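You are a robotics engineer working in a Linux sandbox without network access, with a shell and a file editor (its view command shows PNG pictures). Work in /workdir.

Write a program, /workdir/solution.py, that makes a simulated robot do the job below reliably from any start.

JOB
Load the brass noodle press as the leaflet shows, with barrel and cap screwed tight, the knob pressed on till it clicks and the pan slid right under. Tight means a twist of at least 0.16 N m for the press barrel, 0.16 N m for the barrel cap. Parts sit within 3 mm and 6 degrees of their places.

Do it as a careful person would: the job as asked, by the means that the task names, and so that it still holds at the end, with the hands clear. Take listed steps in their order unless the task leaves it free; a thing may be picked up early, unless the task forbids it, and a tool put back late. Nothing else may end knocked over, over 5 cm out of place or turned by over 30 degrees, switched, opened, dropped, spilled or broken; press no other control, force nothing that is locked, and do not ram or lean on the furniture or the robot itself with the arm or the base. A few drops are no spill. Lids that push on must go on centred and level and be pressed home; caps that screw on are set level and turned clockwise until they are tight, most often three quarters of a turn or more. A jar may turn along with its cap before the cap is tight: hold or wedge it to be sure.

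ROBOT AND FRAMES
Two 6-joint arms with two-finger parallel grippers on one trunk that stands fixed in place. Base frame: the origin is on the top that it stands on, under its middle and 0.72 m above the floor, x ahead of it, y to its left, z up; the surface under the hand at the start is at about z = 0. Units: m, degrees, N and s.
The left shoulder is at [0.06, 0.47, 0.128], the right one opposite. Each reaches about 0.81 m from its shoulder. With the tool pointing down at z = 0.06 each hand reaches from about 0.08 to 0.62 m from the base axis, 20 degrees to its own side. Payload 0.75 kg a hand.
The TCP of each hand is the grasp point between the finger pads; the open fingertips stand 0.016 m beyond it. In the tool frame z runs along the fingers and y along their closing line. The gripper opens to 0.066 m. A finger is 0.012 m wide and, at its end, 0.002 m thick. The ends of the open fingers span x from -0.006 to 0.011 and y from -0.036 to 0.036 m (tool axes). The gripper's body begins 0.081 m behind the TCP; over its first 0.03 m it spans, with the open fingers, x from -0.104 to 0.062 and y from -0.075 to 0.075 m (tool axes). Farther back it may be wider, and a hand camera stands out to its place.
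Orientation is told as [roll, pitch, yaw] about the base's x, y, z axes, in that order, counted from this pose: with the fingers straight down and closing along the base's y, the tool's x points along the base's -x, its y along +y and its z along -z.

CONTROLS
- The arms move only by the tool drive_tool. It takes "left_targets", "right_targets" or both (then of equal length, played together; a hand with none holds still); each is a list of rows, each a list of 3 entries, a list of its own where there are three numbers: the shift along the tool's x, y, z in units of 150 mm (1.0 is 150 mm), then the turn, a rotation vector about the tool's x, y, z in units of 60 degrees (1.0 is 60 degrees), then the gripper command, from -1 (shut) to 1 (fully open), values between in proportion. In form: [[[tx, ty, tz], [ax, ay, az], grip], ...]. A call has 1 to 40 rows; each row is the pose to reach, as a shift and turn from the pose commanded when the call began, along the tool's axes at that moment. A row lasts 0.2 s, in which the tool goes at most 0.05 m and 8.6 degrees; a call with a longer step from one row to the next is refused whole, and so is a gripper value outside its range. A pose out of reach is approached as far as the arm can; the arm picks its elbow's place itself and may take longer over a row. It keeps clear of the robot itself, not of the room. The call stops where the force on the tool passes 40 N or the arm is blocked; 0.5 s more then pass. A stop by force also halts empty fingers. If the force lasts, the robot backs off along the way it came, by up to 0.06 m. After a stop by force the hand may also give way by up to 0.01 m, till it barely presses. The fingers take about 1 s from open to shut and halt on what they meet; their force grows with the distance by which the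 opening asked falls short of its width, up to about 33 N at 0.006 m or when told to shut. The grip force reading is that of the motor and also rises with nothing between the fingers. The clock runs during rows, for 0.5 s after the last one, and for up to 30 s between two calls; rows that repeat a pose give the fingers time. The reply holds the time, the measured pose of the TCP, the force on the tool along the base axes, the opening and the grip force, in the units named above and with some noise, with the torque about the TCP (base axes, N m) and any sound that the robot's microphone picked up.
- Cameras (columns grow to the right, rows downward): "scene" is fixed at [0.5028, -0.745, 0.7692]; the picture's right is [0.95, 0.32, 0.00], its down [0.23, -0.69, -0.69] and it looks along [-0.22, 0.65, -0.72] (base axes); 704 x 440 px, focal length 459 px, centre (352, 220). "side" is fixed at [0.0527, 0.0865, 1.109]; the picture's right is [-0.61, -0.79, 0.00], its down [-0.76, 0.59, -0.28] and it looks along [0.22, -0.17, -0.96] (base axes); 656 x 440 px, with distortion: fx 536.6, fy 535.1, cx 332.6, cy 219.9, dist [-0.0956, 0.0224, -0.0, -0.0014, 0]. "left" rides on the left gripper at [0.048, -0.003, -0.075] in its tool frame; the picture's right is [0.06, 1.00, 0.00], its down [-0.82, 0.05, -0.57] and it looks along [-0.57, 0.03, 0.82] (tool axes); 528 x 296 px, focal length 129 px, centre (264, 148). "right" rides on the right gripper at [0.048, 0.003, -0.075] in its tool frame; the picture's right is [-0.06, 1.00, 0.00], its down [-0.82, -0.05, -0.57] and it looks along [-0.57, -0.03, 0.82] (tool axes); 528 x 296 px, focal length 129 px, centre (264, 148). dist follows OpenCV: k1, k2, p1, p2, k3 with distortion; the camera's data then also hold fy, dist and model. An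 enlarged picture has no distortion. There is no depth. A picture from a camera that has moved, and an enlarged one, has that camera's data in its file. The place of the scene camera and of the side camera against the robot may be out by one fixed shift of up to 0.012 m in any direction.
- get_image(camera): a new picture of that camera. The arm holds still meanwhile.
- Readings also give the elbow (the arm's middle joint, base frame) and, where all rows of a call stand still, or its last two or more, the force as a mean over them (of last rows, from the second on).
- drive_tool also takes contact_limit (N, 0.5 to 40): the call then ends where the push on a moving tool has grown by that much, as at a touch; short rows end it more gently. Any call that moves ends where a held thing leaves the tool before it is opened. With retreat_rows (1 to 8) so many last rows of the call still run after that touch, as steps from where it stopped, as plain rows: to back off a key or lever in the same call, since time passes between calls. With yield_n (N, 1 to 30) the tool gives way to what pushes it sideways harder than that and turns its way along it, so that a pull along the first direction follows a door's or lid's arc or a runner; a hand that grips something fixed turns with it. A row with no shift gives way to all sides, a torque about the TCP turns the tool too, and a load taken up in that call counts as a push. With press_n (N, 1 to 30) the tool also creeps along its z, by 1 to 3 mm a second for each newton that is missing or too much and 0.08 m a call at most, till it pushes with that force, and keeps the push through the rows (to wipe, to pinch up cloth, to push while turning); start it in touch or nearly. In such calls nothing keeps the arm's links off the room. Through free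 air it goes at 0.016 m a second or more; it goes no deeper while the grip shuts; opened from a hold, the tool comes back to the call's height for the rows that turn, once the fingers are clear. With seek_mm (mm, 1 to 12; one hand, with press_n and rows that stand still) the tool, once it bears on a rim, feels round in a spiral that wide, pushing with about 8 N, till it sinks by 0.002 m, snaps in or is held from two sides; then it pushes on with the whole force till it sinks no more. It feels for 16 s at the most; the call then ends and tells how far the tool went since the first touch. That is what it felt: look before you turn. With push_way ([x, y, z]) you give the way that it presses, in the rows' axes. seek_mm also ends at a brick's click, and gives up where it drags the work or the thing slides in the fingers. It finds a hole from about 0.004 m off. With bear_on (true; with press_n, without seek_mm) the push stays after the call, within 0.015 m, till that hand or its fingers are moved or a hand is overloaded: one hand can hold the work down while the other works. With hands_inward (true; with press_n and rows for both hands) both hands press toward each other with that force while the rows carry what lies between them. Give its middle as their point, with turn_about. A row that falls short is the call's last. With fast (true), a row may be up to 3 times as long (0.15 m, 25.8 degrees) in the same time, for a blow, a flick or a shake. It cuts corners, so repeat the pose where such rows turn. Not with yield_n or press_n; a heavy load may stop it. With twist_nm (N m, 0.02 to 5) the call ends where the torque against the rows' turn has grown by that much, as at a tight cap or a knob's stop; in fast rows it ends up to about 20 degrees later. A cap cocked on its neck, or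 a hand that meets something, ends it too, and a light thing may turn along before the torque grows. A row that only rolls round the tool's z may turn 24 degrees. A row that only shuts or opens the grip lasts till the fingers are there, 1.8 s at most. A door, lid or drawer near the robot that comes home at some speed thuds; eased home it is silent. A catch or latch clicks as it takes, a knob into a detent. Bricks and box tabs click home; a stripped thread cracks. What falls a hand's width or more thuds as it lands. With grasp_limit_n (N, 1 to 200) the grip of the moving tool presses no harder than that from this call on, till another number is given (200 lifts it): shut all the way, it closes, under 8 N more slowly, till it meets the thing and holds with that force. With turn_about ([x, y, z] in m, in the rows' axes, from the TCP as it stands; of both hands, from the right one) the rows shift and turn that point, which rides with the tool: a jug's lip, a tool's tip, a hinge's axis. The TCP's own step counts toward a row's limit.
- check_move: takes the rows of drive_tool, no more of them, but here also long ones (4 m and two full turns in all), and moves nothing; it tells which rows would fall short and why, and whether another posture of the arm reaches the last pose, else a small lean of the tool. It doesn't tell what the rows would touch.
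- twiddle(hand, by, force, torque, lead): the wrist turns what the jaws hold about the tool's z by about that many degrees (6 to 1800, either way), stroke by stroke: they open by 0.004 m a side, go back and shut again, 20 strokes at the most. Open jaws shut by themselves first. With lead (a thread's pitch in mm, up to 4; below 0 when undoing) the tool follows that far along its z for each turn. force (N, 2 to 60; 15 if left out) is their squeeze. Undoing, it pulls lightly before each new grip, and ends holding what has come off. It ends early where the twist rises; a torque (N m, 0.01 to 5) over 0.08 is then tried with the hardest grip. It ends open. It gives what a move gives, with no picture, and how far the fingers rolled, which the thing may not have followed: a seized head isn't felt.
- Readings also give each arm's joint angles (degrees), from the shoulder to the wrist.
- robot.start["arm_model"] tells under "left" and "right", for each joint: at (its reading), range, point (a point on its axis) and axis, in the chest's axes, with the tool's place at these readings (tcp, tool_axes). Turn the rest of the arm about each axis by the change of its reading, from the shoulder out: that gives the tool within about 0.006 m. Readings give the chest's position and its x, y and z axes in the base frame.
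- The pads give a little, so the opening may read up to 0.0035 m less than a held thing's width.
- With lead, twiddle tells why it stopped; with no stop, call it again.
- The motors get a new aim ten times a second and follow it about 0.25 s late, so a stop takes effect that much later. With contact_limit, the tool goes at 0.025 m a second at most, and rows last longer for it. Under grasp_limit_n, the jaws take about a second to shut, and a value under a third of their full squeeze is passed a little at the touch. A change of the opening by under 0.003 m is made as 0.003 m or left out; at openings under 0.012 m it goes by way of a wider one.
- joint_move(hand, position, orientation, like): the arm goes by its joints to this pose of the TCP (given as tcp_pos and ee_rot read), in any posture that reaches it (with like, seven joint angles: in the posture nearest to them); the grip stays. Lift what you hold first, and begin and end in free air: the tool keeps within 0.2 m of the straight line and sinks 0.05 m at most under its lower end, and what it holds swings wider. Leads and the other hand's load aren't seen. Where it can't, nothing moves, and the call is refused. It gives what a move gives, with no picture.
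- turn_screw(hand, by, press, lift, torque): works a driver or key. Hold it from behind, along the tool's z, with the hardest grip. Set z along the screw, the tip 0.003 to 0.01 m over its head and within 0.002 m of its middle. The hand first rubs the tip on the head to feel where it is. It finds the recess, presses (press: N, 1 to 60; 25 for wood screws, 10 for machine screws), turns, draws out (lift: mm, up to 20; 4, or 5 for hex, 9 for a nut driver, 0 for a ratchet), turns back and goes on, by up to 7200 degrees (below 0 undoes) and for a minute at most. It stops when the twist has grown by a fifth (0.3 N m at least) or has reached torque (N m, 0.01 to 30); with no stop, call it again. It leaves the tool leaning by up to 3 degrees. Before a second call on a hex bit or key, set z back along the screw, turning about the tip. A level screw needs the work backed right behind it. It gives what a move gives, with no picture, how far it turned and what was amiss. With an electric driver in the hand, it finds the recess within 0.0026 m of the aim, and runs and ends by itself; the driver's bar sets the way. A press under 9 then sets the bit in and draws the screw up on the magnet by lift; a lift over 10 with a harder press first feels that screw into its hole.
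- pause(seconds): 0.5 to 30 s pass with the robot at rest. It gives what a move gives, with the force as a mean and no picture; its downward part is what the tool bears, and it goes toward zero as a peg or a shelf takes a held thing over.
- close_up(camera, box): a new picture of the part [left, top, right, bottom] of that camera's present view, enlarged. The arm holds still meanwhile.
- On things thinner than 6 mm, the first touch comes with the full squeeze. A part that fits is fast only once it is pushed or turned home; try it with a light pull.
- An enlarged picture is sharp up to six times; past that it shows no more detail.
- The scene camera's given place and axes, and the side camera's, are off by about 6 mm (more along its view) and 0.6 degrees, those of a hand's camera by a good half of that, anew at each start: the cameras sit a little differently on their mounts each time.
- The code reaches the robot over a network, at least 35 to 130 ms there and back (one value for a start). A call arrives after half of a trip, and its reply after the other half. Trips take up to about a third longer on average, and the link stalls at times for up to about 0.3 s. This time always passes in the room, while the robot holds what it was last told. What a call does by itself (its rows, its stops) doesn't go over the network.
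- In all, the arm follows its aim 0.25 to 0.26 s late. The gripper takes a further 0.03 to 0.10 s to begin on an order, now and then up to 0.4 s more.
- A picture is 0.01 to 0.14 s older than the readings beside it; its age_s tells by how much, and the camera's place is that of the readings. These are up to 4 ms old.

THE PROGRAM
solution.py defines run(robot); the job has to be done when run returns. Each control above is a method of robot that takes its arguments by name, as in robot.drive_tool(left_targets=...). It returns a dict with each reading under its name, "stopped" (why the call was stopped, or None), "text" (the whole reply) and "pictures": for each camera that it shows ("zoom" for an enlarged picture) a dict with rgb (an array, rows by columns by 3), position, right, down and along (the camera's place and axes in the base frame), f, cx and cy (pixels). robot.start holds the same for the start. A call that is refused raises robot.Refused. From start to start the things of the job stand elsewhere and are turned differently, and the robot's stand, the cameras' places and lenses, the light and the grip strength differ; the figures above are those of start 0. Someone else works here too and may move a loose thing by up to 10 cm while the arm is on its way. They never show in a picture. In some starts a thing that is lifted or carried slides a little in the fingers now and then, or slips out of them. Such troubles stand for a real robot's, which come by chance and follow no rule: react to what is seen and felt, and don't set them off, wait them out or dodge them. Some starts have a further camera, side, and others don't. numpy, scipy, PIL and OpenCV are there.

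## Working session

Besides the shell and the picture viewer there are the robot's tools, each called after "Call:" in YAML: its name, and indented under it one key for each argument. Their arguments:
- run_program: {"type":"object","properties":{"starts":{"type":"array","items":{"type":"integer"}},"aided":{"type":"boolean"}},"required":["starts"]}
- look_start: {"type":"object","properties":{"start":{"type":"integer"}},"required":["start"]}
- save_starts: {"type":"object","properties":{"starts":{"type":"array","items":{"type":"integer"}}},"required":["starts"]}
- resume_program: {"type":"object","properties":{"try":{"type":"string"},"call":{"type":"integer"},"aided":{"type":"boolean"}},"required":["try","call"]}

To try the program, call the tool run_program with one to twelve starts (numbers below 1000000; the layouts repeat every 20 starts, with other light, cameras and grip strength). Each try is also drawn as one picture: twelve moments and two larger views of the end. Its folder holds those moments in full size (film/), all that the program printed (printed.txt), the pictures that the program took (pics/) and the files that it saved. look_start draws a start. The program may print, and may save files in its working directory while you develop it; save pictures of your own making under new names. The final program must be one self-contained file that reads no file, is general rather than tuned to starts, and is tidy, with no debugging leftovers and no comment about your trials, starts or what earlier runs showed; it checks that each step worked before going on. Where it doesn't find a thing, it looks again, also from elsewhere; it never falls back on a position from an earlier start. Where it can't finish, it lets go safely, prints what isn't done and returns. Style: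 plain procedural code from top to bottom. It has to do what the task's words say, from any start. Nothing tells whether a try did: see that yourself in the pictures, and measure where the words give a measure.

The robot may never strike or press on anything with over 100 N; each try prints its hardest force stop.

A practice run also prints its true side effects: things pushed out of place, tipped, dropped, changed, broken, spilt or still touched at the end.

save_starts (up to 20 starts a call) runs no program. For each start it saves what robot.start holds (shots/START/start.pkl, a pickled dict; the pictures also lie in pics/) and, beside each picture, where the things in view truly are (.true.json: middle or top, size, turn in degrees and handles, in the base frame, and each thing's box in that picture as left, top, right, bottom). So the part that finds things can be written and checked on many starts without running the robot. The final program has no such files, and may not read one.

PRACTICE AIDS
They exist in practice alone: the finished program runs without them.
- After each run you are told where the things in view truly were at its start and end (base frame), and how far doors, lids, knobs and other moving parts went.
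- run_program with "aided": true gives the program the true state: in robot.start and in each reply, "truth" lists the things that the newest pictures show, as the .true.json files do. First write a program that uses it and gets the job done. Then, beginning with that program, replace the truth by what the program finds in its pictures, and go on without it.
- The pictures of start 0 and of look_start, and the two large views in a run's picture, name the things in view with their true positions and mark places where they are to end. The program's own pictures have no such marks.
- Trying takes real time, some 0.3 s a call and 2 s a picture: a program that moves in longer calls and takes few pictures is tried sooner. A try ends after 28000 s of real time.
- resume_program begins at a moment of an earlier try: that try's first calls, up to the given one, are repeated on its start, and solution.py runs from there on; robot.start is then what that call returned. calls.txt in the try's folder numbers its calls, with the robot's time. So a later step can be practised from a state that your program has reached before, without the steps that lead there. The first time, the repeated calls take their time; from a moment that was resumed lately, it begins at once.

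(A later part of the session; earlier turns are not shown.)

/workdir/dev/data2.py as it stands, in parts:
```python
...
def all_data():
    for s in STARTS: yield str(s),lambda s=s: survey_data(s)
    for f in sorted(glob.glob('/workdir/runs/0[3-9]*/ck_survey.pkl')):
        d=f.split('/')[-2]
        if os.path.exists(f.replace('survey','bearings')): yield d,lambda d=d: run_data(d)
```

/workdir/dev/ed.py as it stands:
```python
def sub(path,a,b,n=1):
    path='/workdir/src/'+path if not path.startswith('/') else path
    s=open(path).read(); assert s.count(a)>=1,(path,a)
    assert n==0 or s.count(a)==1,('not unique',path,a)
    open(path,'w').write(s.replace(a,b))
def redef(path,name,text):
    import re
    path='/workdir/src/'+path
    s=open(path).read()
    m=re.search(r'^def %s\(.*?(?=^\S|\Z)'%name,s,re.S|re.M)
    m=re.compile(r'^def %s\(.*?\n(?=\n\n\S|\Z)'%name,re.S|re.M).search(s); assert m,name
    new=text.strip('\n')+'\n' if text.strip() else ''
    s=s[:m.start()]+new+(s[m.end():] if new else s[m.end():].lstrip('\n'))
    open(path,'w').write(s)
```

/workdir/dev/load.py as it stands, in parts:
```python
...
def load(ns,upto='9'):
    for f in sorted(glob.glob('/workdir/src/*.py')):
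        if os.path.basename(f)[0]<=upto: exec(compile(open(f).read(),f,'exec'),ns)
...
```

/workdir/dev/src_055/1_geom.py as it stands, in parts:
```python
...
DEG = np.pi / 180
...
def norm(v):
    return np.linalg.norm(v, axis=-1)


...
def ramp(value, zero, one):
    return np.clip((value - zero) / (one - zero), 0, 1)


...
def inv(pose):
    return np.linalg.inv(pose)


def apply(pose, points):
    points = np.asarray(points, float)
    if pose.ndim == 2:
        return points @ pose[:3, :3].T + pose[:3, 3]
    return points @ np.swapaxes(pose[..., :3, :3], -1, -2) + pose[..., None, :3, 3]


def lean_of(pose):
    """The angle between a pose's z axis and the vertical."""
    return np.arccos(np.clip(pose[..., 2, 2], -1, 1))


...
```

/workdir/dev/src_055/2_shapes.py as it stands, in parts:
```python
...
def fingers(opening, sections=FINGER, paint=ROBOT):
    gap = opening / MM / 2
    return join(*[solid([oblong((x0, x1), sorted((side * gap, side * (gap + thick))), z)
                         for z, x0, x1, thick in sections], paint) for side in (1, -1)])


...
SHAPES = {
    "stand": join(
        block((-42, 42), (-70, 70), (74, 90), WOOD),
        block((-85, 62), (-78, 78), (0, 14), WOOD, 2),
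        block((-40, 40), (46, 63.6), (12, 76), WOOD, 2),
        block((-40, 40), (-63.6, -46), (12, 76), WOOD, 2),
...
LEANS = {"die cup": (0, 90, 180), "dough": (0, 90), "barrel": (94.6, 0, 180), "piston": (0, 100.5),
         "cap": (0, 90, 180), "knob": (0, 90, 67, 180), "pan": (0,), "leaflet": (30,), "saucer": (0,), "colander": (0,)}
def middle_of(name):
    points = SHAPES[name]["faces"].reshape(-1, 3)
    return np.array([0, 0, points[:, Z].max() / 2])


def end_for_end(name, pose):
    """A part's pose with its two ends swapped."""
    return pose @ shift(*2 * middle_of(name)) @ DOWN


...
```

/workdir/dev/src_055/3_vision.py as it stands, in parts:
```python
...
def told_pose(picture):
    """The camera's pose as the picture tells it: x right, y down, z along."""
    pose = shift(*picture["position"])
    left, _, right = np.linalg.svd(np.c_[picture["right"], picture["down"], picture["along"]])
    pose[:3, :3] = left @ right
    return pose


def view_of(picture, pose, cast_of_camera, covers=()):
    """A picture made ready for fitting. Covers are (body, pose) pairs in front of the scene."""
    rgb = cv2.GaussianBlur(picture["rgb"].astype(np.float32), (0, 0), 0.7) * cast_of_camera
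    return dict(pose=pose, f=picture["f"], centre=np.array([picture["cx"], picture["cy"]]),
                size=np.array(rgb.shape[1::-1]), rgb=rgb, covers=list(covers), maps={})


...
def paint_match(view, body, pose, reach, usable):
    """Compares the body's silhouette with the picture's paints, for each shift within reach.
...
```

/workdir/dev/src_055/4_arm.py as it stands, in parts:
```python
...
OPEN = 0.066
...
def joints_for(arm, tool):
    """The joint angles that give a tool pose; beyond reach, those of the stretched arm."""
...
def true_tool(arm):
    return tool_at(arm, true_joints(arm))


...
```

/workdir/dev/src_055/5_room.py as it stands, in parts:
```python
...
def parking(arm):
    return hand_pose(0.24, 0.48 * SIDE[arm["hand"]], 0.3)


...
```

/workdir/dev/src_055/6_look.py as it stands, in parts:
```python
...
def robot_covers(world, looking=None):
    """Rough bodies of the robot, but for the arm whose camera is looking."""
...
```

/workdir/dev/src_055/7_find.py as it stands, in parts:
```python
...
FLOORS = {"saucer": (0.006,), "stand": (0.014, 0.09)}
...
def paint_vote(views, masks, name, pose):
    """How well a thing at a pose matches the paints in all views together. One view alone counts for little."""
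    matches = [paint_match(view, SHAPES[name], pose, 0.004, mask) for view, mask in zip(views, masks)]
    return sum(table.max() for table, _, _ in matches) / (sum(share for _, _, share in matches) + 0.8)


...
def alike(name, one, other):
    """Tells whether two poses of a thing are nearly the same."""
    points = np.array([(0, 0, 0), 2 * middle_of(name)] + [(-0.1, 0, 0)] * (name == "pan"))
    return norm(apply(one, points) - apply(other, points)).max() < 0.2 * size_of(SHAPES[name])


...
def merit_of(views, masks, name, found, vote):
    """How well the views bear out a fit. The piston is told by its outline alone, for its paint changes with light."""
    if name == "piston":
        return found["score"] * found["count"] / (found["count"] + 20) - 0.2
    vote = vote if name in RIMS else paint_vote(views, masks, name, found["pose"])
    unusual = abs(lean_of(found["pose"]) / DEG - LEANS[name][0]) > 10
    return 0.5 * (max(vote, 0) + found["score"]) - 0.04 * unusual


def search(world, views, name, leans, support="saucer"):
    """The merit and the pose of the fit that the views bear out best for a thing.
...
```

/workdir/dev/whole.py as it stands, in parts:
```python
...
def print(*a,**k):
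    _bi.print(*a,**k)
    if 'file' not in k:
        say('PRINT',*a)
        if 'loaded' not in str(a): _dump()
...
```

View /workdir/dev/a.png

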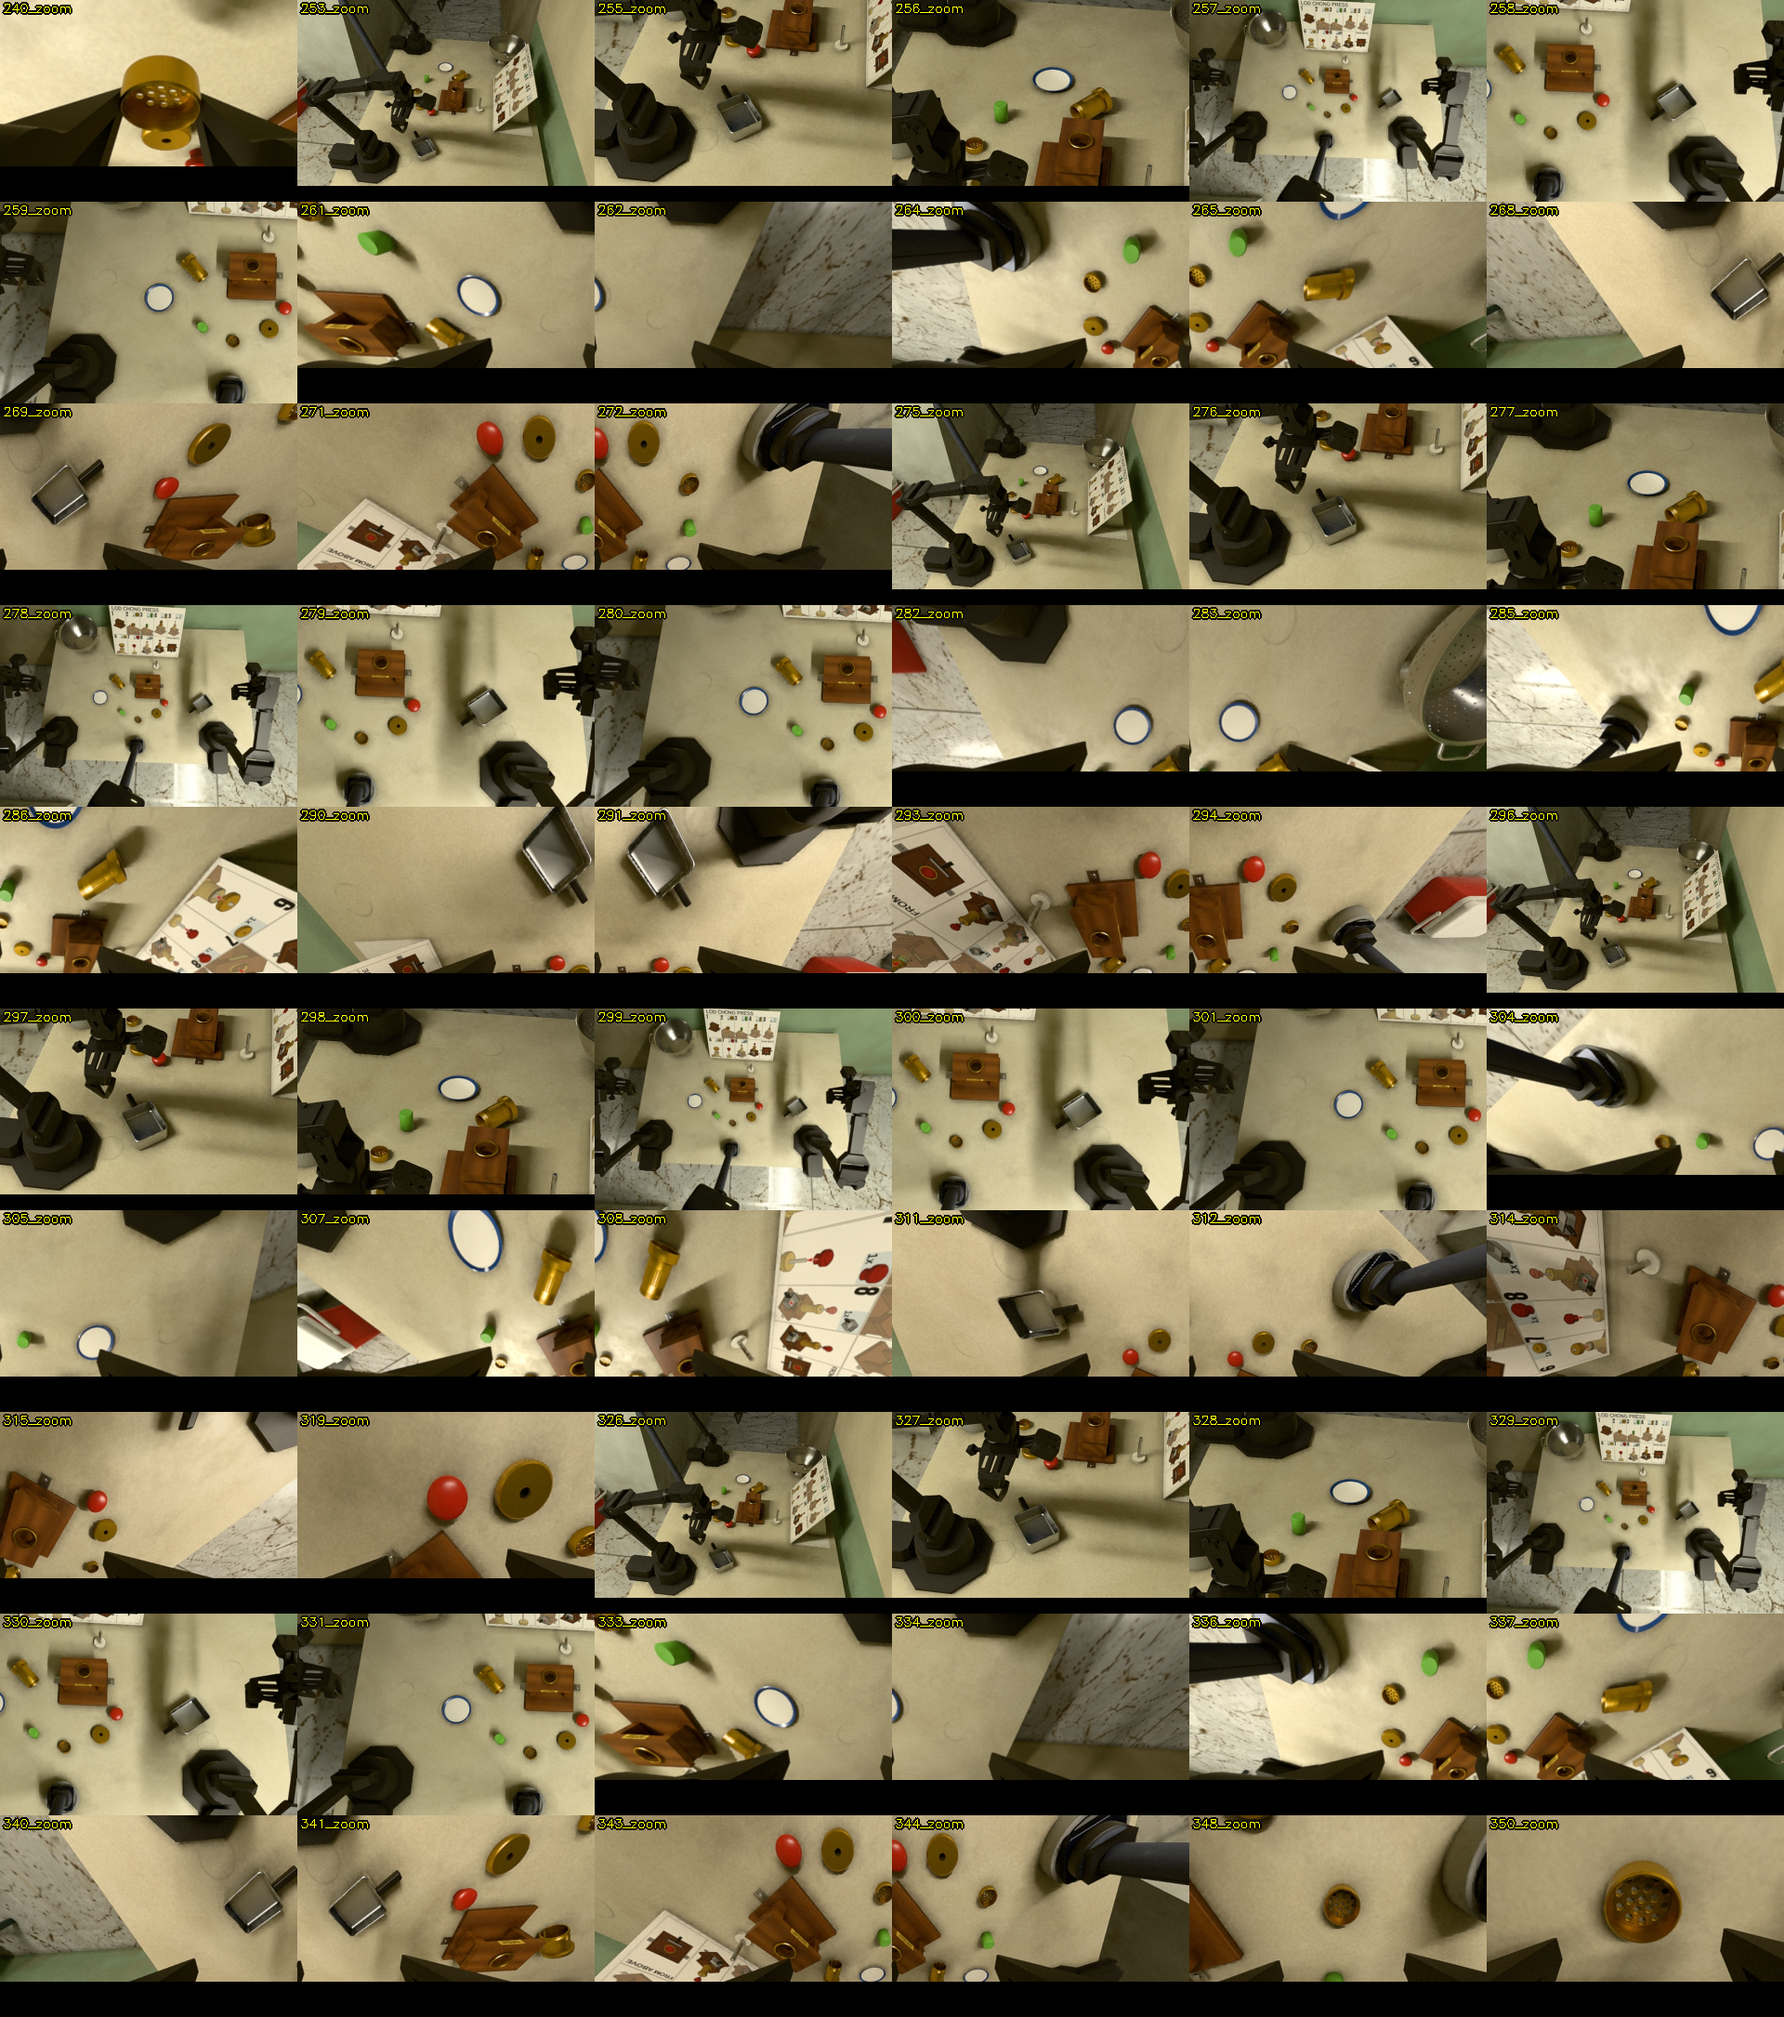

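```bash
cd /workdir && cat dev/t15.py; cat dev/load.py | head -60; cat runs/055_start1004/pics/253_zoom.json; echo; cat runs/055_start1004/pics/261_zoom.json; ls runs/055_start1004/pics | grep -E "^25[0-9]"
```

```text
from data2 import *
import data
def job(item):
    tag,get=DATA[item]
    V,w,T=get(); out=tag+' T:'+','.join(k[:3] for k in T)
    w['things']={'stand':w['things']['stand']}
    for name in ["leaflet", "colander", "barrel", "cap", "die cup", "knob", "saucer", "dough", "pan", "piston"]:
        m,P=search(w,V,name,LEANS[name] if name=='dough' else LEANS[name][:1])
        if m>0.34: w['things'][name]=P
        if name in T and P is not None:
            d=(apply(P,middle_of(name))-apply(T[name],middle_of(name)))*1000
            out+='\n   %s %.2f %s off %s axis %s vs %s'%(name,m,alike(name,P,T[name]),d.round(0),P[:3,2].round(2),T[name][:3,2].round(2))
        else: out+='\n   %s %.2f %s'%(name,m,None if P is None else P[:3,3].round(3))
    print(out,flush=True)
DATA=[d for d in all_data() if d[0] in sys.argv[1].split(',')]
import multiprocessing as mp
cv2.setNumThreads(1)
with mp.Pool(2) as p: p.map(job,range(len(DATA)),1)
import glob,os
def load(ns,upto='9'):
    for f in sorted(glob.glob('/workdir/src/*.py')):
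        if os.path.basename(f)[0]<=upto: exec(compile(open(f).read(),f,'exec'),ns)
def overlay(ns,view,items,z=2,others=()):
    import cv2,numpy as np
    im=cv2.resize(np.clip(view['rgb'][...,::-1],0,255),None,fx=z,fy=z,interpolation=cv2.INTER_CUBIC)
    im=(255*(np.clip(im,0,255)/255.)**.75).astype(np.uint8)
    for body,T in items:
        o=ns['outline'](view,body,T,others)
        for u,b in zip(o['spots'],o['border']):
            cv2.circle(im,tuple(((u*z-.5)*16).astype(int).tolist()),15,(255,0,60) if b else (255,255,0),-1,cv2.LINE_AA,4)
    return im
{"position": [0.4568, -1.0569, 1.0071], "right": [0.9943, 0.1068, 0.0], "down": [0.0739, -0.6879, -0.722], "along": [-0.0771, 0.7179, -0.6919], "f": 604.4, "cx": 352.0, "cy": 220.0, "age_s": 0.089}
{"position": [0.1306, 0.3898, 0.3632], "right": [-0.0648, 0.9968, -0.0484], "down": [0.6719, 0.0794, 0.7364], "along": [0.7378, 0.0152, -0.6749], "f": 260.3, "cx": 432.4, "cy": 298.4, "age_s": 0.038}253_zoom.json
253_zoom.png
255_zoom.json
255_zoom.png
256_zoom.json
256_zoom.png
257_zoom.json
257_zoom.png
258_zoom.json
258_zoom.png
259_zoom.json
259_zoom.png
```

```bash
cd /workdir && cat dev/data2.py | head -70; cat > dev/replay.py <<'EOF'
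# rebuilds the views of one overview from the pictures of a run
import sys,glob,os,json,pickle
sys.path.insert(0,'/workdir/dev')
from load import load,overlay
load(globals())
from PIL import Image
np.set_printoptions(precision=2,suppress=True,linewidth=200)
def pics(run,a,b):
    d='/workdir/runs/'+run
    fs=sorted(glob.glob(d+'/pics/*_zoom.png'),key=lambda f:int(os.path.basename(f).split('_')[0]))
    calls=[int(l.split()[0]) for l in open(d+'/calls.txt') if 'close_up' in l]
    return [dict(json.load(open(f[:-3]+'json')),rgb=np.array(Image.open(f).convert('RGB'))) for c,f in zip(calls,fs) if a<=c<=b]
def world_of(ck):
    w,_,start=pickle.load(open(ck,'rb'))
    for a in w['arms'].values(): a['read']=joints_for(a,parking(a))-a['offsets']; a['opening']=OPEN; a['held']=None
    return w
def views_of(w,P):
    V=[]; n=3*len(w['cameras'])
    for k,p in enumerate(P):
        for a in w['arms'].values(): a['read']=joints_for(a,parking(a))-a['offsets']
        if k<n:
            pose,c=list(w['cameras'].values())[k//3]; V.append(view_of(p,pose,c,robot_covers(w)))
        else:
            arm=w['arms']['left' if p['position'][1]>0 else 'right']
            arm['read']=joints_for(arm,told_pose(p)@inv(arm['camera'])); tool=true_tool(arm)
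            V.append(view_of(p,tool@arm['camera']@arm['mount'],arm['cast'],robot_covers(w,arm)+[(fingers(OPEN),tool)]))
    return V
EOF
cat > dev/t20.py <<'EOF'
from replay import *
import replay
w=world_of('/workdir/runs/056_start1004/ck_survey.pkl'); del w['things']['die cup']
print({n:P[:3,3] for n,P in w['things'].items()})
_m=merit_of
def mo(views,masks,name,found,vote):
    r=_m(views,masks,name,found,vote)
    if r>0.2: print('    ',apply(found['pose'],middle_of(name))*1000,'lean %.0f score %.2f n%d merit %.2f'%(lean_of(found['pose'])/DEG,found['score'],found['count'],r),'shares',np.array([paint_match(v,SHAPES[name],found['pose'],0.004,m)[2] for v,m in zip(views,masks)]).round(1))
    return r
replay.merit_of=mo
for a,b in [(226,244),(246,264),(266,284),(293,311)]:
    V=views_of(w,pics('055_start1004',a,b))
    for s in FLOORS:
        m,P=search(w,V,'die cup',LEANS['die cup'],s); print(a,s,'%.2f'%m,None if P is None else (P[:3,3]*1000,lean_of(P)/DEG))
EOF
cd dev && time python3 t20.py
```

```text
from data import *
import os,cv2
def pictures_of(d):
    fs=sorted(glob.glob(d+'/pics/*_zoom.png'),key=lambda f:int(os.path.basename(f).split('_')[0]))
    calls=[int(l.split()[0]) for l in open(d+'/calls.txt') if 'close_up' in l]
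    return dict(zip(calls,fs))
def load_pic(f):
    p=json.load(open(f[:-4]+'.json')); p['rgb']=cv2.imread(f)[...,::-1].copy(); return p
def view_from(w,start,f):
    p=load_pic(f)
    for c in w['cameras']:
        if norm(np.array(p['position'])-start['pictures'][c]['position'])<0.001:
            return dict(view_of(p,w['cameras'][c][0],w['cameras'][c][1],robot_covers(w)),tag=c)
    best=None
    for h,arm in w['arms'].items():
        tool=told_pose(p)@inv(arm['camera']); read=joints_for(arm,tool)
        cost=-slack(arm,read+arm['offsets']).clip(max=0)*10+norm(tool[:3,3]-arm['shoulder'])
        if best is None or cost<best[0]: best=cost,arm,read
    _,arm,read=best
    tool=tool_at(arm,read+arm['offsets'])
    return dict(view_of(p,tool@arm['camera']@arm['mount'],arm['cast'],robot_covers(w,arm)+[(fingers(OPEN),tool)]),tag=arm['hand'],file=f)
def layout_truth(s):
    truth={}
    for f in glob.glob(f'/workdir/shots/{s%20}/pics/*.true.json'):
        for t in json.load(open(f))['things']: truth.setdefault(t['name'],t)
    T={n:true_pose(n,truth[t]) for n,t in NAMES.items() if t in truth}
    return T
STANDS={0:(.38,.05),1:(.18,-.05),2:(.33,0),3:(.33,.1),4:(.38,-.05),5:(.33,0),6:(.33,0),7:(.33,-.05),8:(.28,-.05),9:(.33,-.05),10:(.33,0),11:(.33,-.05),12:(.33,0),13:(.38,-.05),14:(.38,-.05),15:(.38,-.05),16:(.33,.1),17:(.38,-.05),18:(.33,0),19:(.33,0)}
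def run_data(d,steps=1):
    d='/workdir/runs/'+d; s=int(d.split('start')[1])
    w,n,start=pickle.load(open(d+'/ck_bearings.pkl','rb'))
    n2=pickle.load(open(d+'/ck_survey.pkl','rb'))[1]
    P=pictures_of(d); ks=[k for k in P if n<k<=n2][:(3*len(w['cameras'])+8)*steps]
    V=[view_from(w,start,P[k]) for k in ks]
    fix=w['things']['stand']@shift(-STANDS[s%20][0],-STANDS[s%20][1],0)
    return V,w,{k:fix@T for k,T in layout_truth(s).items()}
def all_data():
    for s in STARTS: yield str(s),lambda s=s: survey_data(s)
    for f in sorted(glob.glob('/workdir/runs/0[3-9]*/ck_survey.pkl')):
        d=f.split('/')[-2]
        if os.path.exists(f.replace('survey','bearings')): yield d,lambda d=d: run_data(d)
{'stand': array([ 0.39, -0.05,  0.  ]), 'leaflet': array([ 0.6 , -0.03,  0.  ]), 'colander': array([0.67, 0.39, 0.  ]), 'barrel': array([0.42, 0.17, 0.03]), 'cap': array([ 0.21, -0.11,  0.  ]), 'knob': array([ 0.27, -0.16,  0.  ]), 'saucer': array([ 0.3 ,  0.25, -0.  ]), 'dough': array([ 0.2,  0.1, -0. ]), 'pan': array([ 0.27, -0.39, -0.  ]), 'piston': array([ 0.52, -0.1 ,  0.  ])}
     [160.68   2.28   8.57] lean 0 score 0.53 n376 merit 0.50 shares [0.  0.  0.  1.  1.  1.  0.5 0.  1.  0.9 0.  0.3 0.9 1. ]
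     [160.64   1.95   8.79] lean 180 score 0.55 n701 merit 0.47 shares [0.  0.  0.  1.  1.  1.  0.5 0.  1.  0.9 0.  0.3 0.9 1. ]
     [161.8   12.7   18.75] lean 90 score 0.26 n408 merit 0.27 shares [0.  0.  0.  1.  1.  1.  0.5 0.  1.  1.  0.  0.1 0.9 1. ]
     [164.56  -5.79  19.3 ] lean 90 score 0.28 n453 merit 0.28 shares [0.  0.  0.  1.  1.  1.  0.3 0.  1.  0.9 0.  0.4 1.  1. ]
     [164.73  -5.62  19.33] lean 90 score 0.28 n498 merit 0.28 shares [0.  0.  0.  1.  1.  1.  0.3 0.  1.  1.  0.  0.4 1.  1. ]
     [162.67  12.39  18.31] lean 90 score 0.19 n413 merit 0.24 shares [0.  0.  0.  1.  1.  1.  0.5 0.  1.  1.  0.  0.1 0.8 1. ]
226 saucer 0.50 (array([160.68,   2.27,   0.07]), np.float64(0.05834025724263457))
226 stand 0.00 None
     [391.36 150.52  19.05] lean 90 score 0.80 n22 merit 0.87 shares [0. 0. 0. 0. 0. 0. 0. 0. 0. 0. 0. 0. 0. 0.]
     [382.45 142.32  19.05] lean 90 score 0.79 n19 merit 0.92 shares [0. 0. 0. 0. 0. 0. 0. 0. 0. 0. 0. 0. 0. 0.]
     [162.18   1.31   8.48] lean 0 score 0.66 n231 merit 0.52 shares [0.  0.  0.  1.  1.  1.  0.  0.  1.  0.5 0.  0.  0.6 1. ]
     [161.72   1.3    8.63] lean 180 score 0.62 n446 merit 0.46 shares [0.  0.  0.  1.  1.  1.  0.  0.  1.  0.5 0.  0.  0.6 1. ]
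     [382.65 142.94  19.04] lean 90 score 0.62 n32 merit 0.84 shares [0. 0. 0. 0. 0. 0. 0. 0. 0. 0. 0. 0. 0. 0.]
     [153.67   4.78  18.91] lean 90 score 0.38 n329 merit 0.27 shares [0.  0.  0.  1.  1.  1.  0.  0.  1.  0.1 0.  0.  0.3 1. ]
     [167.07   1.75  19.03] lean 90 score 0.33 n251 merit 0.26 shares [0.  0.  0.  1.  1.  1.  0.  0.  1.  0.7 0.  0.  0.7 1. ]
246 saucer 0.92 (array([388.93, 136.83,  19.05]), np.float64(90.00111336949206))
246 stand 0.00 None
     [161.78   1.51   8.66] lean 180 score 0.50 n603 merit 0.35 shares [0.  0.  0.  1.  1.  1.  0.8 0.  1.  1.  0.  0.8 1.  1. ]
     [161.67   1.92   8.44] lean 0 score 0.47 n322 merit 0.37 shares [0.  0.  0.  1.  1.  1.  0.8 0.  1.  1.  0.  0.8 1.  1. ]
266 saucer 0.37 (array([161.67,   1.92,  -0.06]), np.float64(0.02898061279574197))
266 stand 0.00 None
     [161.15   1.97   8.1 ] lean 0 score 0.60 n348 merit 0.53 shares [0.  0.  0.  1.  1.  1.  0.4 0.  1.  1.  0.  0.3 0.9 1. ]
     [161.07   1.75   8.37] lean 180 score 0.60 n656 merit 0.49 shares [0.  0.  0.  1.  1.  1.  0.4 0.  1.  1.  0.  0.3 0.9 1. ]
     [164.55  -5.43  19.12] lean 90 score 0.30 n444 merit 0.29 shares [0.  0.  0.  1.  1.  1.  0.3 0.  1.  1.  0.  0.3 1.  1. ]
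     [162.37  12.52  18.44] lean 90 score 0.23 n411 merit 0.25 shares [0.  0.  0.  1.  1.  1.  0.5 0.  1.  1.  0.  0.1 0.8 1. ]
     [162.53  13.63  18.69] lean 90 score 0.28 n440 merit 0.27 shares [0.  0.  0.  1.  1.  1.  0.5 0.  1.  1.  0.  0.1 0.8 1. ]
     [164.69  -5.06  19.08] lean 90 score 0.29 n491 merit 0.29 shares [0.  0.  0.  1.  1.  1.  0.3 0.  1.  1.  0.  0.3 1.  1. ]
293 saucer 0.53 (array([161.16,   1.96,  -0.4 ]), np.float64(0.021093731233373304))
293 stand 0.00 None
real	0m25.903s
user	0m35.014s
sys	0m0.370s
```

```bash
cd /workdir && cat dev/t7.py; cat dev/t12.py; cat dev/data.py | head -50; ls -d runs/0[3-9]*/ck_survey.pkl | wc -l; du -sh runs
```

```text
from data2 import *
_m=merit_of; LOG=[]
def merit_of(v,m,name,found,vote):
    r=_m(v,m,name,found,vote); LOG.append((r,found['pose'],found['count'])); return r
import data; data.merit_of=merit_of
def job(item):
    tag,get=DATA[item]
    V,w,T=get()
    for n in ('leaflet','colander','barrel','cap','die cup','knob','saucer','dough','pan'):
        if n in T: w['things'][n]=fit(V,SHAPES[n],T[n],ON_TABLE,0.008,[])['pose']
    w['things'].pop('piston',None)
    out=tag
    for which in ('all','noside'):
        U=[v for v in V if which=='all' or v['tag']!='side']
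        LOG.clear(); t0=time.time(); search(w,U,'piston',(0,))
        good=[m for m,P,n in LOG if alike('piston',P,T['piston'])]; bad=[m for m,P,n in LOG if not alike('piston',P,T['piston'])]
        out+=' | %s %.2f vs %.2f %.0fs'%(which,max(good+[0]),max(bad+[0]),time.time()-t0)
    print(out,flush=True)
DATA=list(all_data())
import multiprocessing as mp
cv2.setNumThreads(1)
with mp.Pool(2) as p: p.map(job,range(len(DATA)),1)
from data2 import *
_m=merit_of; LOG=[]
def merit_of(v,m,name,found,vote):
    r=_m(v,m,name,found,vote); LOG.append((r,found['pose'],found['count'])); return r
import data; data.merit_of=merit_of
def job(item):
    tag,get=DATA[item]
    V,w,T=get(); out=tag
    for name in sys.argv[1].split(','):
        w['things']={'stand':w['things']['stand']}
        order=["leaflet", "colander", "barrel", "cap", "die cup", "knob", "saucer", "dough", "pan", "piston"]
        for n in order[:order.index(name)]:
            if n in T: w['things'][n]=T[n]
        LOG.clear(); t0=time.time(); search(w,V,name,LEANS[name][:1])
        good=[m for m,P,n in LOG if alike(name,P,T[name])]; bad=[m for m,P,n in LOG if not alike(name,P,T[name])]
        out+=' | %s %.2f vs %.2f %.0fs'%(name,max(good+[0]),max(bad+[0]),time.time()-t0)
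    print(out,flush=True)
DATA=list(all_data())
import multiprocessing as mp
cv2.setNumThreads(1)
with mp.Pool(2) as p: p.map(job,range(len(DATA)),1)
import sys,pickle,glob,time,json
sys.path.insert(0,'/workdir/dev')
from load import *; from mont import mont
load(globals())
np.set_printoptions(precision=2,suppress=True,linewidth=200)
NAMES={'die cup':'die cup','dough':'pandan dough','barrel':'press barrel','piston':'piston','cap':'barrel cap','knob':'push knob','pan':'catch pan','leaflet':'leaflet','colander':'colander','saucer':'flat dough saucer'}
def survey_data(s):
    d=glob.glob(f'/workdir/runs/01[012]_start{s}')[0]
    views,things,truth=pickle.load(open(d+'/views.pkl','rb'))
    for f in glob.glob(f'/workdir/shots/{s%20}/pics/*.true.json'):
        for t in json.load(open(f))['things']: truth.setdefault(t['name'],t)
    return [dict(v,rgb=v['rgb'].astype(np.float32),tag=c) for c,v in views],things,truth
STARTS=[20,21,2]+list(range(23,40))
def true_pose(name,t):
    c=np.array(t['centre']); yaw=t['yaw']*DEG; H={'die cup':.017,'dough':.045,'barrel':.08,'piston':.088,'cap':.0164,'knob':.031,'saucer':.006,'colander':.125}
    if name=='pan': return shift(c[0],c[1],c[2]-.02)@turn(Z,yaw+np.pi/2)@shift(.024,0,0)
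    if name=='leaflet': return shift(c[0],c[1],0)@turn(Z,yaw+np.pi/2)@shift(-.0965,0,0)@turn(Y,30*DEG)
    return shift(*c)@turn(Z,yaw)@turn(Y,t['tilt']*DEG)@shift(0,0,-H[name]/2)
_sd=survey_data
def survey_data(s):
    V,things,truth=_sd(s)
    d=glob.glob(f'/workdir/runs/01[012]_start{s}')[0]
    w=pickle.load(open(d+'/ck_bearings.pkl','rb'))[0]; w['things']=things
    for v in V: v['covers']=v['covers']+(robot_covers(w) if v['tag'] not in SIDE else robot_covers(w,w['arms'][v['tag']]))
    return V,w,{n:true_pose(n,truth[t]) for n,t in NAMES.items() if t in truth}
43
6.9G	runs
```

```bash
cd /workdir/dev && cat > e1.py <<'EOF'
from ed import *
sub('7_find.py','''    return sum(table.max() for table, _, _ in matches) / (sum(share for _, _, share in matches) + 0.8)
''','''    votes = [min(table.max(), share) for table, _, share in matches]
    return sum(votes) / (sum(share for _, _, share in matches) + 0.8)
''')
sub('7_find.py','''    return 0.5 * (max(vote, 0) + found["score"]) - 0.04 * unusual
''','''    return 0.5 * (max(vote, 0) + found["score"] * ramp(found["count"], 10, 80)) - 0.04 * unusual
''')
EOF
python3 e1.py; cat > t21.py <<'EOF'
from data2 import *
_m=merit_of; LOG=[]
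def merit_of(v,m,name,found,vote):
    r=_m(v,m,name,found,vote); LOG.append((r,found['pose'],found['count'],found['score'])); return r
import data; data.merit_of=merit_of
def job(item):
    tag,get=DATA[item]
    V,w,T=get(); out=tag; S=w['things']['stand']
    if sys.argv[2]=='noside': V=[v for v in V if v['tag']!='side']
    found=pickle.load(open('/workdir/runs/'+tag+'/ck_survey.pkl','rb'))[0]['things']
    for name in ['die cup','dough','barrel','cap','knob','piston']:
        w['things']={n:P for n,P in found.items() if n!=name}
        LOG.clear()
        for s in FLOORS: search(w,V,name,LEANS[name],s)
        near=lambda P: norm(apply(P,middle_of(name))-apply(T[name],middle_of(name)))<0.03
        good=[e for e in LOG if near(e[1])]; bad=[e for e in LOG if not near(e[1])]
        g=max(good,key=lambda e:e[0]) if good else (0,T[name],0,0); b=max(bad,key=lambda e:e[0]) if bad else (0,T[name],0,0)
        ok=alike(name,g[1],T[name]) or alike(name,end_for_end(name,g[1]),T[name])
        out+=' | %s %.2f%s vs %.2f%s'%(name,g[0],'' if ok else '(LEAN %.0f)'%(lean_of(g[1])/DEG),b[0],' n%d s%.2f at %s'%(b[2],b[3],(b[1][:3,3]*1000).round()) if b[0]>0.3 else '')
    print(out,flush=True)
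DATA=[d for d in all_data() if d[0][:3] in sys.argv[1].split(',') and '_' in d[0]]
import multiprocessing as mp
cv2.setNumThreads(1)
with mp.Pool(2) as p: p.map(job,range(len(DATA)),1)
EOF
python3 t20.py | grep -v "^   "; time timeout 560 python3 t21.py 056 all
```

```text
{'stand': array([ 0.39, -0.05,  0.  ]), 'leaflet': array([ 0.6 , -0.03,  0.  ]), 'colander': array([0.67, 0.39, 0.  ]), 'barrel': array([0.42, 0.17, 0.03]), 'cap': array([ 0.21, -0.11,  0.  ]), 'knob': array([ 0.27, -0.16,  0.  ]), 'saucer': array([ 0.3 ,  0.25, -0.  ]), 'dough': array([ 0.2,  0.1, -0. ]), 'pan': array([ 0.27, -0.39, -0.  ]), 'piston': array([ 0.52, -0.1 ,  0.  ])}
226 saucer 0.49 (array([160.68,   2.27,   0.07]), np.float64(0.05834025724263457))
226 stand 0.00 None
246 saucer 0.52 (array([162.18,   1.3 ,  -0.02]), np.float64(0.014148987436540361))
246 stand 0.00 None
266 saucer 0.37 (array([161.6 ,   1.83,   0.09]), np.float64(0.02792065851532269))
266 stand 0.00 None
293 saucer 0.53 (array([161.16,   1.96,  -0.4 ]), np.float64(0.021093731233373304))
293 stand 0.00 None
056_start1006 | die cup 0.55 vs 0.00 | dough 0.68 vs 0.00 | barrel 0.73 vs 0.00 | cap 0.85 vs 0.00 | knob 0.82 vs 0.00 | piston 0.30 vs 0.33 n472 s0.56 at [343. -97.  21.]
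056_start1004 | die cup 0.52 vs 0.20 | dough 0.75 vs 0.00 | barrel 0.68 vs 0.06 | cap 0.75 vs 0.33 n62 s0.50 at [391. 168.  28.] | knob 0.76 vs 0.00 | piston 0.65 vs 0.32 n421 s0.54 at [ 391. -147.   21.]
056_start81 | die cup 0.49 vs 0.20 | dough 0.78 vs 0.10 | barrel 0.75 vs 0.07 | cap 0.73 vs 0.00 | knob 0.76 vs 0.00 | piston 0.59 vs 0.34 n663 s0.56 at [125.  74.  21.]
056_start84 | die cup 0.52 vs 0.00 | dough 0.79 vs 0.00 | barrel 0.79 vs 0.10 | cap 0.83 vs 0.00 | knob 0.83 vs 0.00 | piston 0.62 vs 0.27
056_start93 | die cup 0.59 vs 0.00 | dough 0.82 vs 0.00 | barrel 0.79 vs 0.00 | cap 0.86 vs 0.00 | knob 0.86 vs 0.00 | piston 0.63 vs 0.25
056_start92 | die cup 0.58 vs 0.00 | dough 0.81 vs 0.20 | barrel 0.77(LEAN 95) vs 0.21 | cap 0.86 vs 0.00 | knob 0.85 vs 0.00 | piston 0.70 vs 0.31 n801 s0.52 at [ 336. -167.   21.]
056_start94 | die cup 0.56 vs 0.00 | dough 0.84 vs 0.00 | barrel 0.66 vs 0.12 | cap 0.83 vs 0.00 | knob 0.84 vs 0.00 | piston 0.68 vs 0.28
Still running in the background as job /tmp/bash_jobs.1000/a72d4c063c23 (pid 13644).
```

```bash
sleep 20; cat /tmp/bash_jobs.1000/a72d4c063c23/stdout | tail -6; cd /workdir; grep SURVEY runs/056_start92/log.txt runs/056_start1006/log.txt | cut -c1-520; grep -E "GRASP barrel" runs/056_start92/log.txt; grep -A8 '"press barrel"' shots/12/pics/*scene*.true.json | head -c 1500
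```

```text
056_start1004 | die cup 0.52 vs 0.20 | dough 0.75 vs 0.00 | barrel 0.68 vs 0.06 | cap 0.75 vs 0.33 n62 s0.50 at [391. 168.  28.] | knob 0.76 vs 0.00 | piston 0.65 vs 0.32 n421 s0.54 at [ 391. -147.   21.]
056_start81 | die cup 0.49 vs 0.20 | dough 0.78 vs 0.10 | barrel 0.75 vs 0.07 | cap 0.73 vs 0.00 | knob 0.76 vs 0.00 | piston 0.59 vs 0.34 n663 s0.56 at [125.  74.  21.]
056_start84 | die cup 0.52 vs 0.00 | dough 0.79 vs 0.00 | barrel 0.79 vs 0.10 | cap 0.83 vs 0.00 | knob 0.83 vs 0.00 | piston 0.62 vs 0.27
056_start93 | die cup 0.59 vs 0.00 | dough 0.82 vs 0.00 | barrel 0.79 vs 0.00 | cap 0.86 vs 0.00 | knob 0.86 vs 0.00 | piston 0.63 vs 0.25
056_start92 | die cup 0.58 vs 0.00 | dough 0.81 vs 0.20 | barrel 0.77(LEAN 95) vs 0.21 | cap 0.86 vs 0.00 | knob 0.85 vs 0.00 | piston 0.70 vs 0.31 n801 s0.52 at [ 336. -167.   21.]
056_start94 | die cup 0.56 vs 0.00 | dough 0.84 vs 0.00 | barrel 0.66 vs 0.12 | cap 0.83 vs 0.00 | knob 0.84 vs 0.00 | piston 0.68 vs 0.28
runs/056_start92/log.txt:[52 65s] SURVEY {'leaflet': ([597.0, 41.0, 135.0], 29), 'colander': ([618.0, 441.0, 63.0], 0), 'barrel': ([311.0, 152.0, 25.0], 95), 'cap': ([248.0, -145.0, 9.0], 0), 'die cup': ([172.0, 183.0, 8.0], 0), 'knob': ([167.0, -229.0, 15.0], 0), 'saucer': ([242.0, 301.0, 2.0], 0), 'dough': ([215.0, 34.0, 22.0], 0), 'pan': ([343.0, -362.0, 20.0], 0), 'piston': ([338.0, -155.0, 45.0], 0)} stand [330.92   1.21]
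runs/056_start1006/log.txt:[72 114s] SURVEY {'leaflet': ([611.0, 21.0, 135.0], 30), 'colander': ([634.0, 432.0, 62.0], 0), 'barrel': ([447.0, 200.0, 26.0], 95), 'cap': ([412.0, -129.0, 8.0], 0), 'die cup': ([175.0, -54.0, 9.0], 0), 'knob': ([104.0, -245.0, 15.0], 0), 'saucer': ([252.0, 298.0, 3.0], 0), 'dough': ([336.0, 388.0, 22.0], 0), 'pan': ([388.0, -301.0, 19.0], 0), 'piston': ([401.0, 113.0, 45.0], 0)} stand [340.16  -2.5 ]
[187 227s] GRASP barrel left opening 44.0 est [-19.1  151.43  26.39] truth ([0.309, 0.152, 0.026], 95, 71.0) tilt 31
{"time_s": 0.0, "things": [{"name": "die cup", "centre": [0.171, 0.182, 0.009], "size": [0.038, 0.038, 0.017], "yaw": -61.0, "tilt": 0, "foot_top_z": [0.0, 0.017], "box": [296, 335, 324, 364]}, {"name": "pandan dough", "centre": [0.213, 0.033, 0.023], "size": [0.03, 0.03, 0.045], "yaw": 149.0, "tilt": 0, "foot_top_z": [0.0, 0.045], "box": [358, 253, 378, 285]}, {"name": "piston", "centre": [0.336, -0.156, 0.044], "size": [0.038, 0.038, 0.088], "yaw": -87.0, "tilt": 0, "foot_top_z": [0.0, 0.088], "box": [388, 142, 410, 188]}, {"name": "catch pan", "centre": [0.363, -0.374, 0.02], "size": [0.086, 0.148, 0.04], "yaw": 67.0, "tilt": 0, "foot_top_z": [0.0, 0.04], "box": [444, 86, 507, 149]}, {"name": "press barrel", "centre": [0.309, 0.151, 0.026], "size": [0.057, 0.057, 0.08], "yaw": 71.0, "tilt": 95, "foot_top_z": [-0.008, 0.06], "box": [248, 243, 294, 303]}, {"name": "barrel cap", "centre": [0.246, -0.145, 0.009], "size": [0.056, 0.056, 0.017], "yaw": 123.0, "tilt": 0, "foot_top_z": [0.0, 0.017], "box": [415, 193, 449, 223]}, {"name": "push knob", "centre": [0.165, -0.229, 0.016], "size": [0.042, 0.042, 0.031], "yaw": 149.0, "tilt": 0, "foot_top_z": [0.0, 0.031], "box": [489, 194, 515, 220]}, {"name": "flat dough saucer", "centre":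 [0.24, 0.3, 0.003], "size": [0.084, 0.084, 0.006], "yaw": -90.0, "tilt": 0, "foot_top_z": [0.0, 0.006], "box": [180, 336, 246, 398]}, {"name": "leaflet", "centre": [0.618, 0.04, 0.133], "size": [0.42, 0.193, 0.265], "yaw": -85.0, "tilt": 0, "foot_top
```

```bash
cd /workdir && cat > dev/t22.py <<'EOF'
import re,glob,collections,numpy as np
np.set_printoptions(precision=1,suppress=True,linewidth=200)
def vec(s): return np.array([float(x) for x in s.split()])
rows=[]
for f in sorted(glob.glob('/workdir/runs/05[346]_start*/log.txt')):
    fits=[];last=None
    for l in open(f):
        c=l.split()[0]
        if c!=last: fits=[]; last=c
        m=re.search(r'fit work (\S+) n(\d+) moved \[(.*?)\] \[(.*?)\] sd \[(.*?)\]',l)
        if m: fits.append((float(m[1]),int(m[2]),vec(m[3]),vec(m[5])))
        m=re.search(r'AIM (.+?) views (\d) est \[(.*?)\] (\S+) true \[(.*?)\] (\S+)',l)
        if m and fits:
            own=fits[0]; sure=own[0]>0.35 and own[1]>15; e=vec(m[3])-vec(m[5])
            if not sure and int(m[2])>1: e=e+fits[-1][2]
            rows.append((m[1],sure,own[0],own[1],own[3][:3].max(),fits[-1][0],e,f.split('/')[3],c,int(m[2])))
for n in ['die cup','dough','barrel','piston','cap','knob','pan']:
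    R=[r for r in rows if r[0]==n]
    for lab,S in [('sure sd<.7',[r for r in R if r[1] and r[4]<0.7]),('sure sd<1.2',[r for r in R if r[1] and 0.7<=r[4]<1.2]),('sure sd>1.2',[r for r in R if r[1] and r[4]>=1.2]),('unsure',[r for r in R if not r[1]])]:
        if S:
            E=np.array([r[6] for r in S]); h=np.hypot(E[:,0],E[:,1])
            print('%-8s %-12s n=%3d  xy rms %.1f max %.1f  z mean %.1f rms %.1f  count med %d  last score med %.2f min %.2f'%(n,lab,len(S),np.sqrt((h**2).mean()),h.max(),E[:,2].mean(),np.sqrt((E[:,2]**2).mean()),np.median([r[3] for r in S]),np.median([r[5] for r in S]),min(r[5] for r in S)))
for r in rows:
    if np.hypot(*r[6][:2])>2.2 and r[0]!='pan': print(r)
EOF
python3 dev/t22.py
```

```text
die cup  sure sd<.7   n= 54  xy rms 0.5 max 1.2  z mean 0.3 rms 0.5  count med 172  last score med 0.74 min 0.54
dough    sure sd<.7   n= 54  xy rms 0.5 max 1.1  z mean 0.5 rms 0.6  count med 148  last score med 0.87 min 0.67
barrel   sure sd<.7   n= 21  xy rms 0.5 max 1.0  z mean 0.4 rms 0.5  count med 89  last score med 0.72 min 0.62
barrel   sure sd<1.2  n= 17  xy rms 0.6 max 1.1  z mean 0.4 rms 0.6  count med 63  last score med 0.71 min 0.64
barrel   sure sd>1.2  n= 74  xy rms 1.3 max 4.5  z mean 0.2 rms 0.9  count med 31  last score med 0.64 min 0.36
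barrel   unsure       n= 11  xy rms 1.1 max 1.8  z mean 0.4 rms 0.5  count med 30  last score med 0.65 min 0.60
piston   sure sd<.7   n=  9  xy rms 0.5 max 0.7  z mean 0.9 rms 1.0  count med 109  last score med 0.89 min 0.85
piston   sure sd<1.2  n= 45  xy rms 0.5 max 1.0  z mean 1.0 rms 1.2  count med 118  last score med 0.85 min 0.69
cap      sure sd<.7   n= 95  xy rms 0.6 max 1.6  z mean 0.3 rms 0.6  count med 150  last score med 0.82 min 0.65
cap      sure sd<1.2  n= 13  xy rms 1.1 max 2.1  z mean -0.1 rms 0.4  count med 131  last score med 0.84 min 0.68
knob     sure sd<.7   n= 33  xy rms 0.7 max 1.4  z mean -0.1 rms 0.4  count med 112  last score med 0.80 min 0.67
knob     sure sd<1.2  n= 27  xy rms 0.8 max 1.6  z mean -0.3 rms 0.6  count med 117  last score med 0.83 min 0.60
pan      sure sd<.7   n= 64  xy rms 1.3 max 4.3  z mean -0.7 rms 1.5  count med 129  last score med 0.66 min 0.38
pan      sure sd<1.2  n=  8  xy rms 0.7 max 0.9  z mean -1.3 rms 1.4  count med 66  last score med 0.58 min 0.47
pan      sure sd>1.2  n=  5  xy rms 1.1 max 1.6  z mean -0.5 rms 1.8  count med 33  last score med 0.75 min 0.54
pan      unsure       n= 60  xy rms 2.9 max 6.1  z mean -1.4 rms 2.2  count med 0  last score med 0.55 min 0.29
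('barrel', True, 0.4, 27, np.float64(1.71), 0.45, array([ 0.3,  3.5, -2.1]), '056_start1004', '[206', 4)
('barrel', True, 0.39, 22, np.float64(1.69), 0.38, array([ 0. ,  4. , -1.8]), '056_start1004', '[217', 4)
('barrel', True, 0.46, 17, np.float64(1.63), 0.37, array([ 0.6,  4.3, -2. ]), '056_start1004', '[232', 4)
('barrel', True, 0.37, 21, np.float64(1.77), 0.36, array([ 0. ,  4.5, -2.3]), '056_start1004', '[246', 4)
('barrel', True, 0.43, 20, np.float64(1.61), 0.37, array([-0.2,  3.8, -2.3]), '056_start1004', '[275', 4)
('barrel', True, 0.4, 18, np.float64(1.78), 0.37, array([-0.2,  3.8, -1.8]), '056_start1004', '[305', 4)
```

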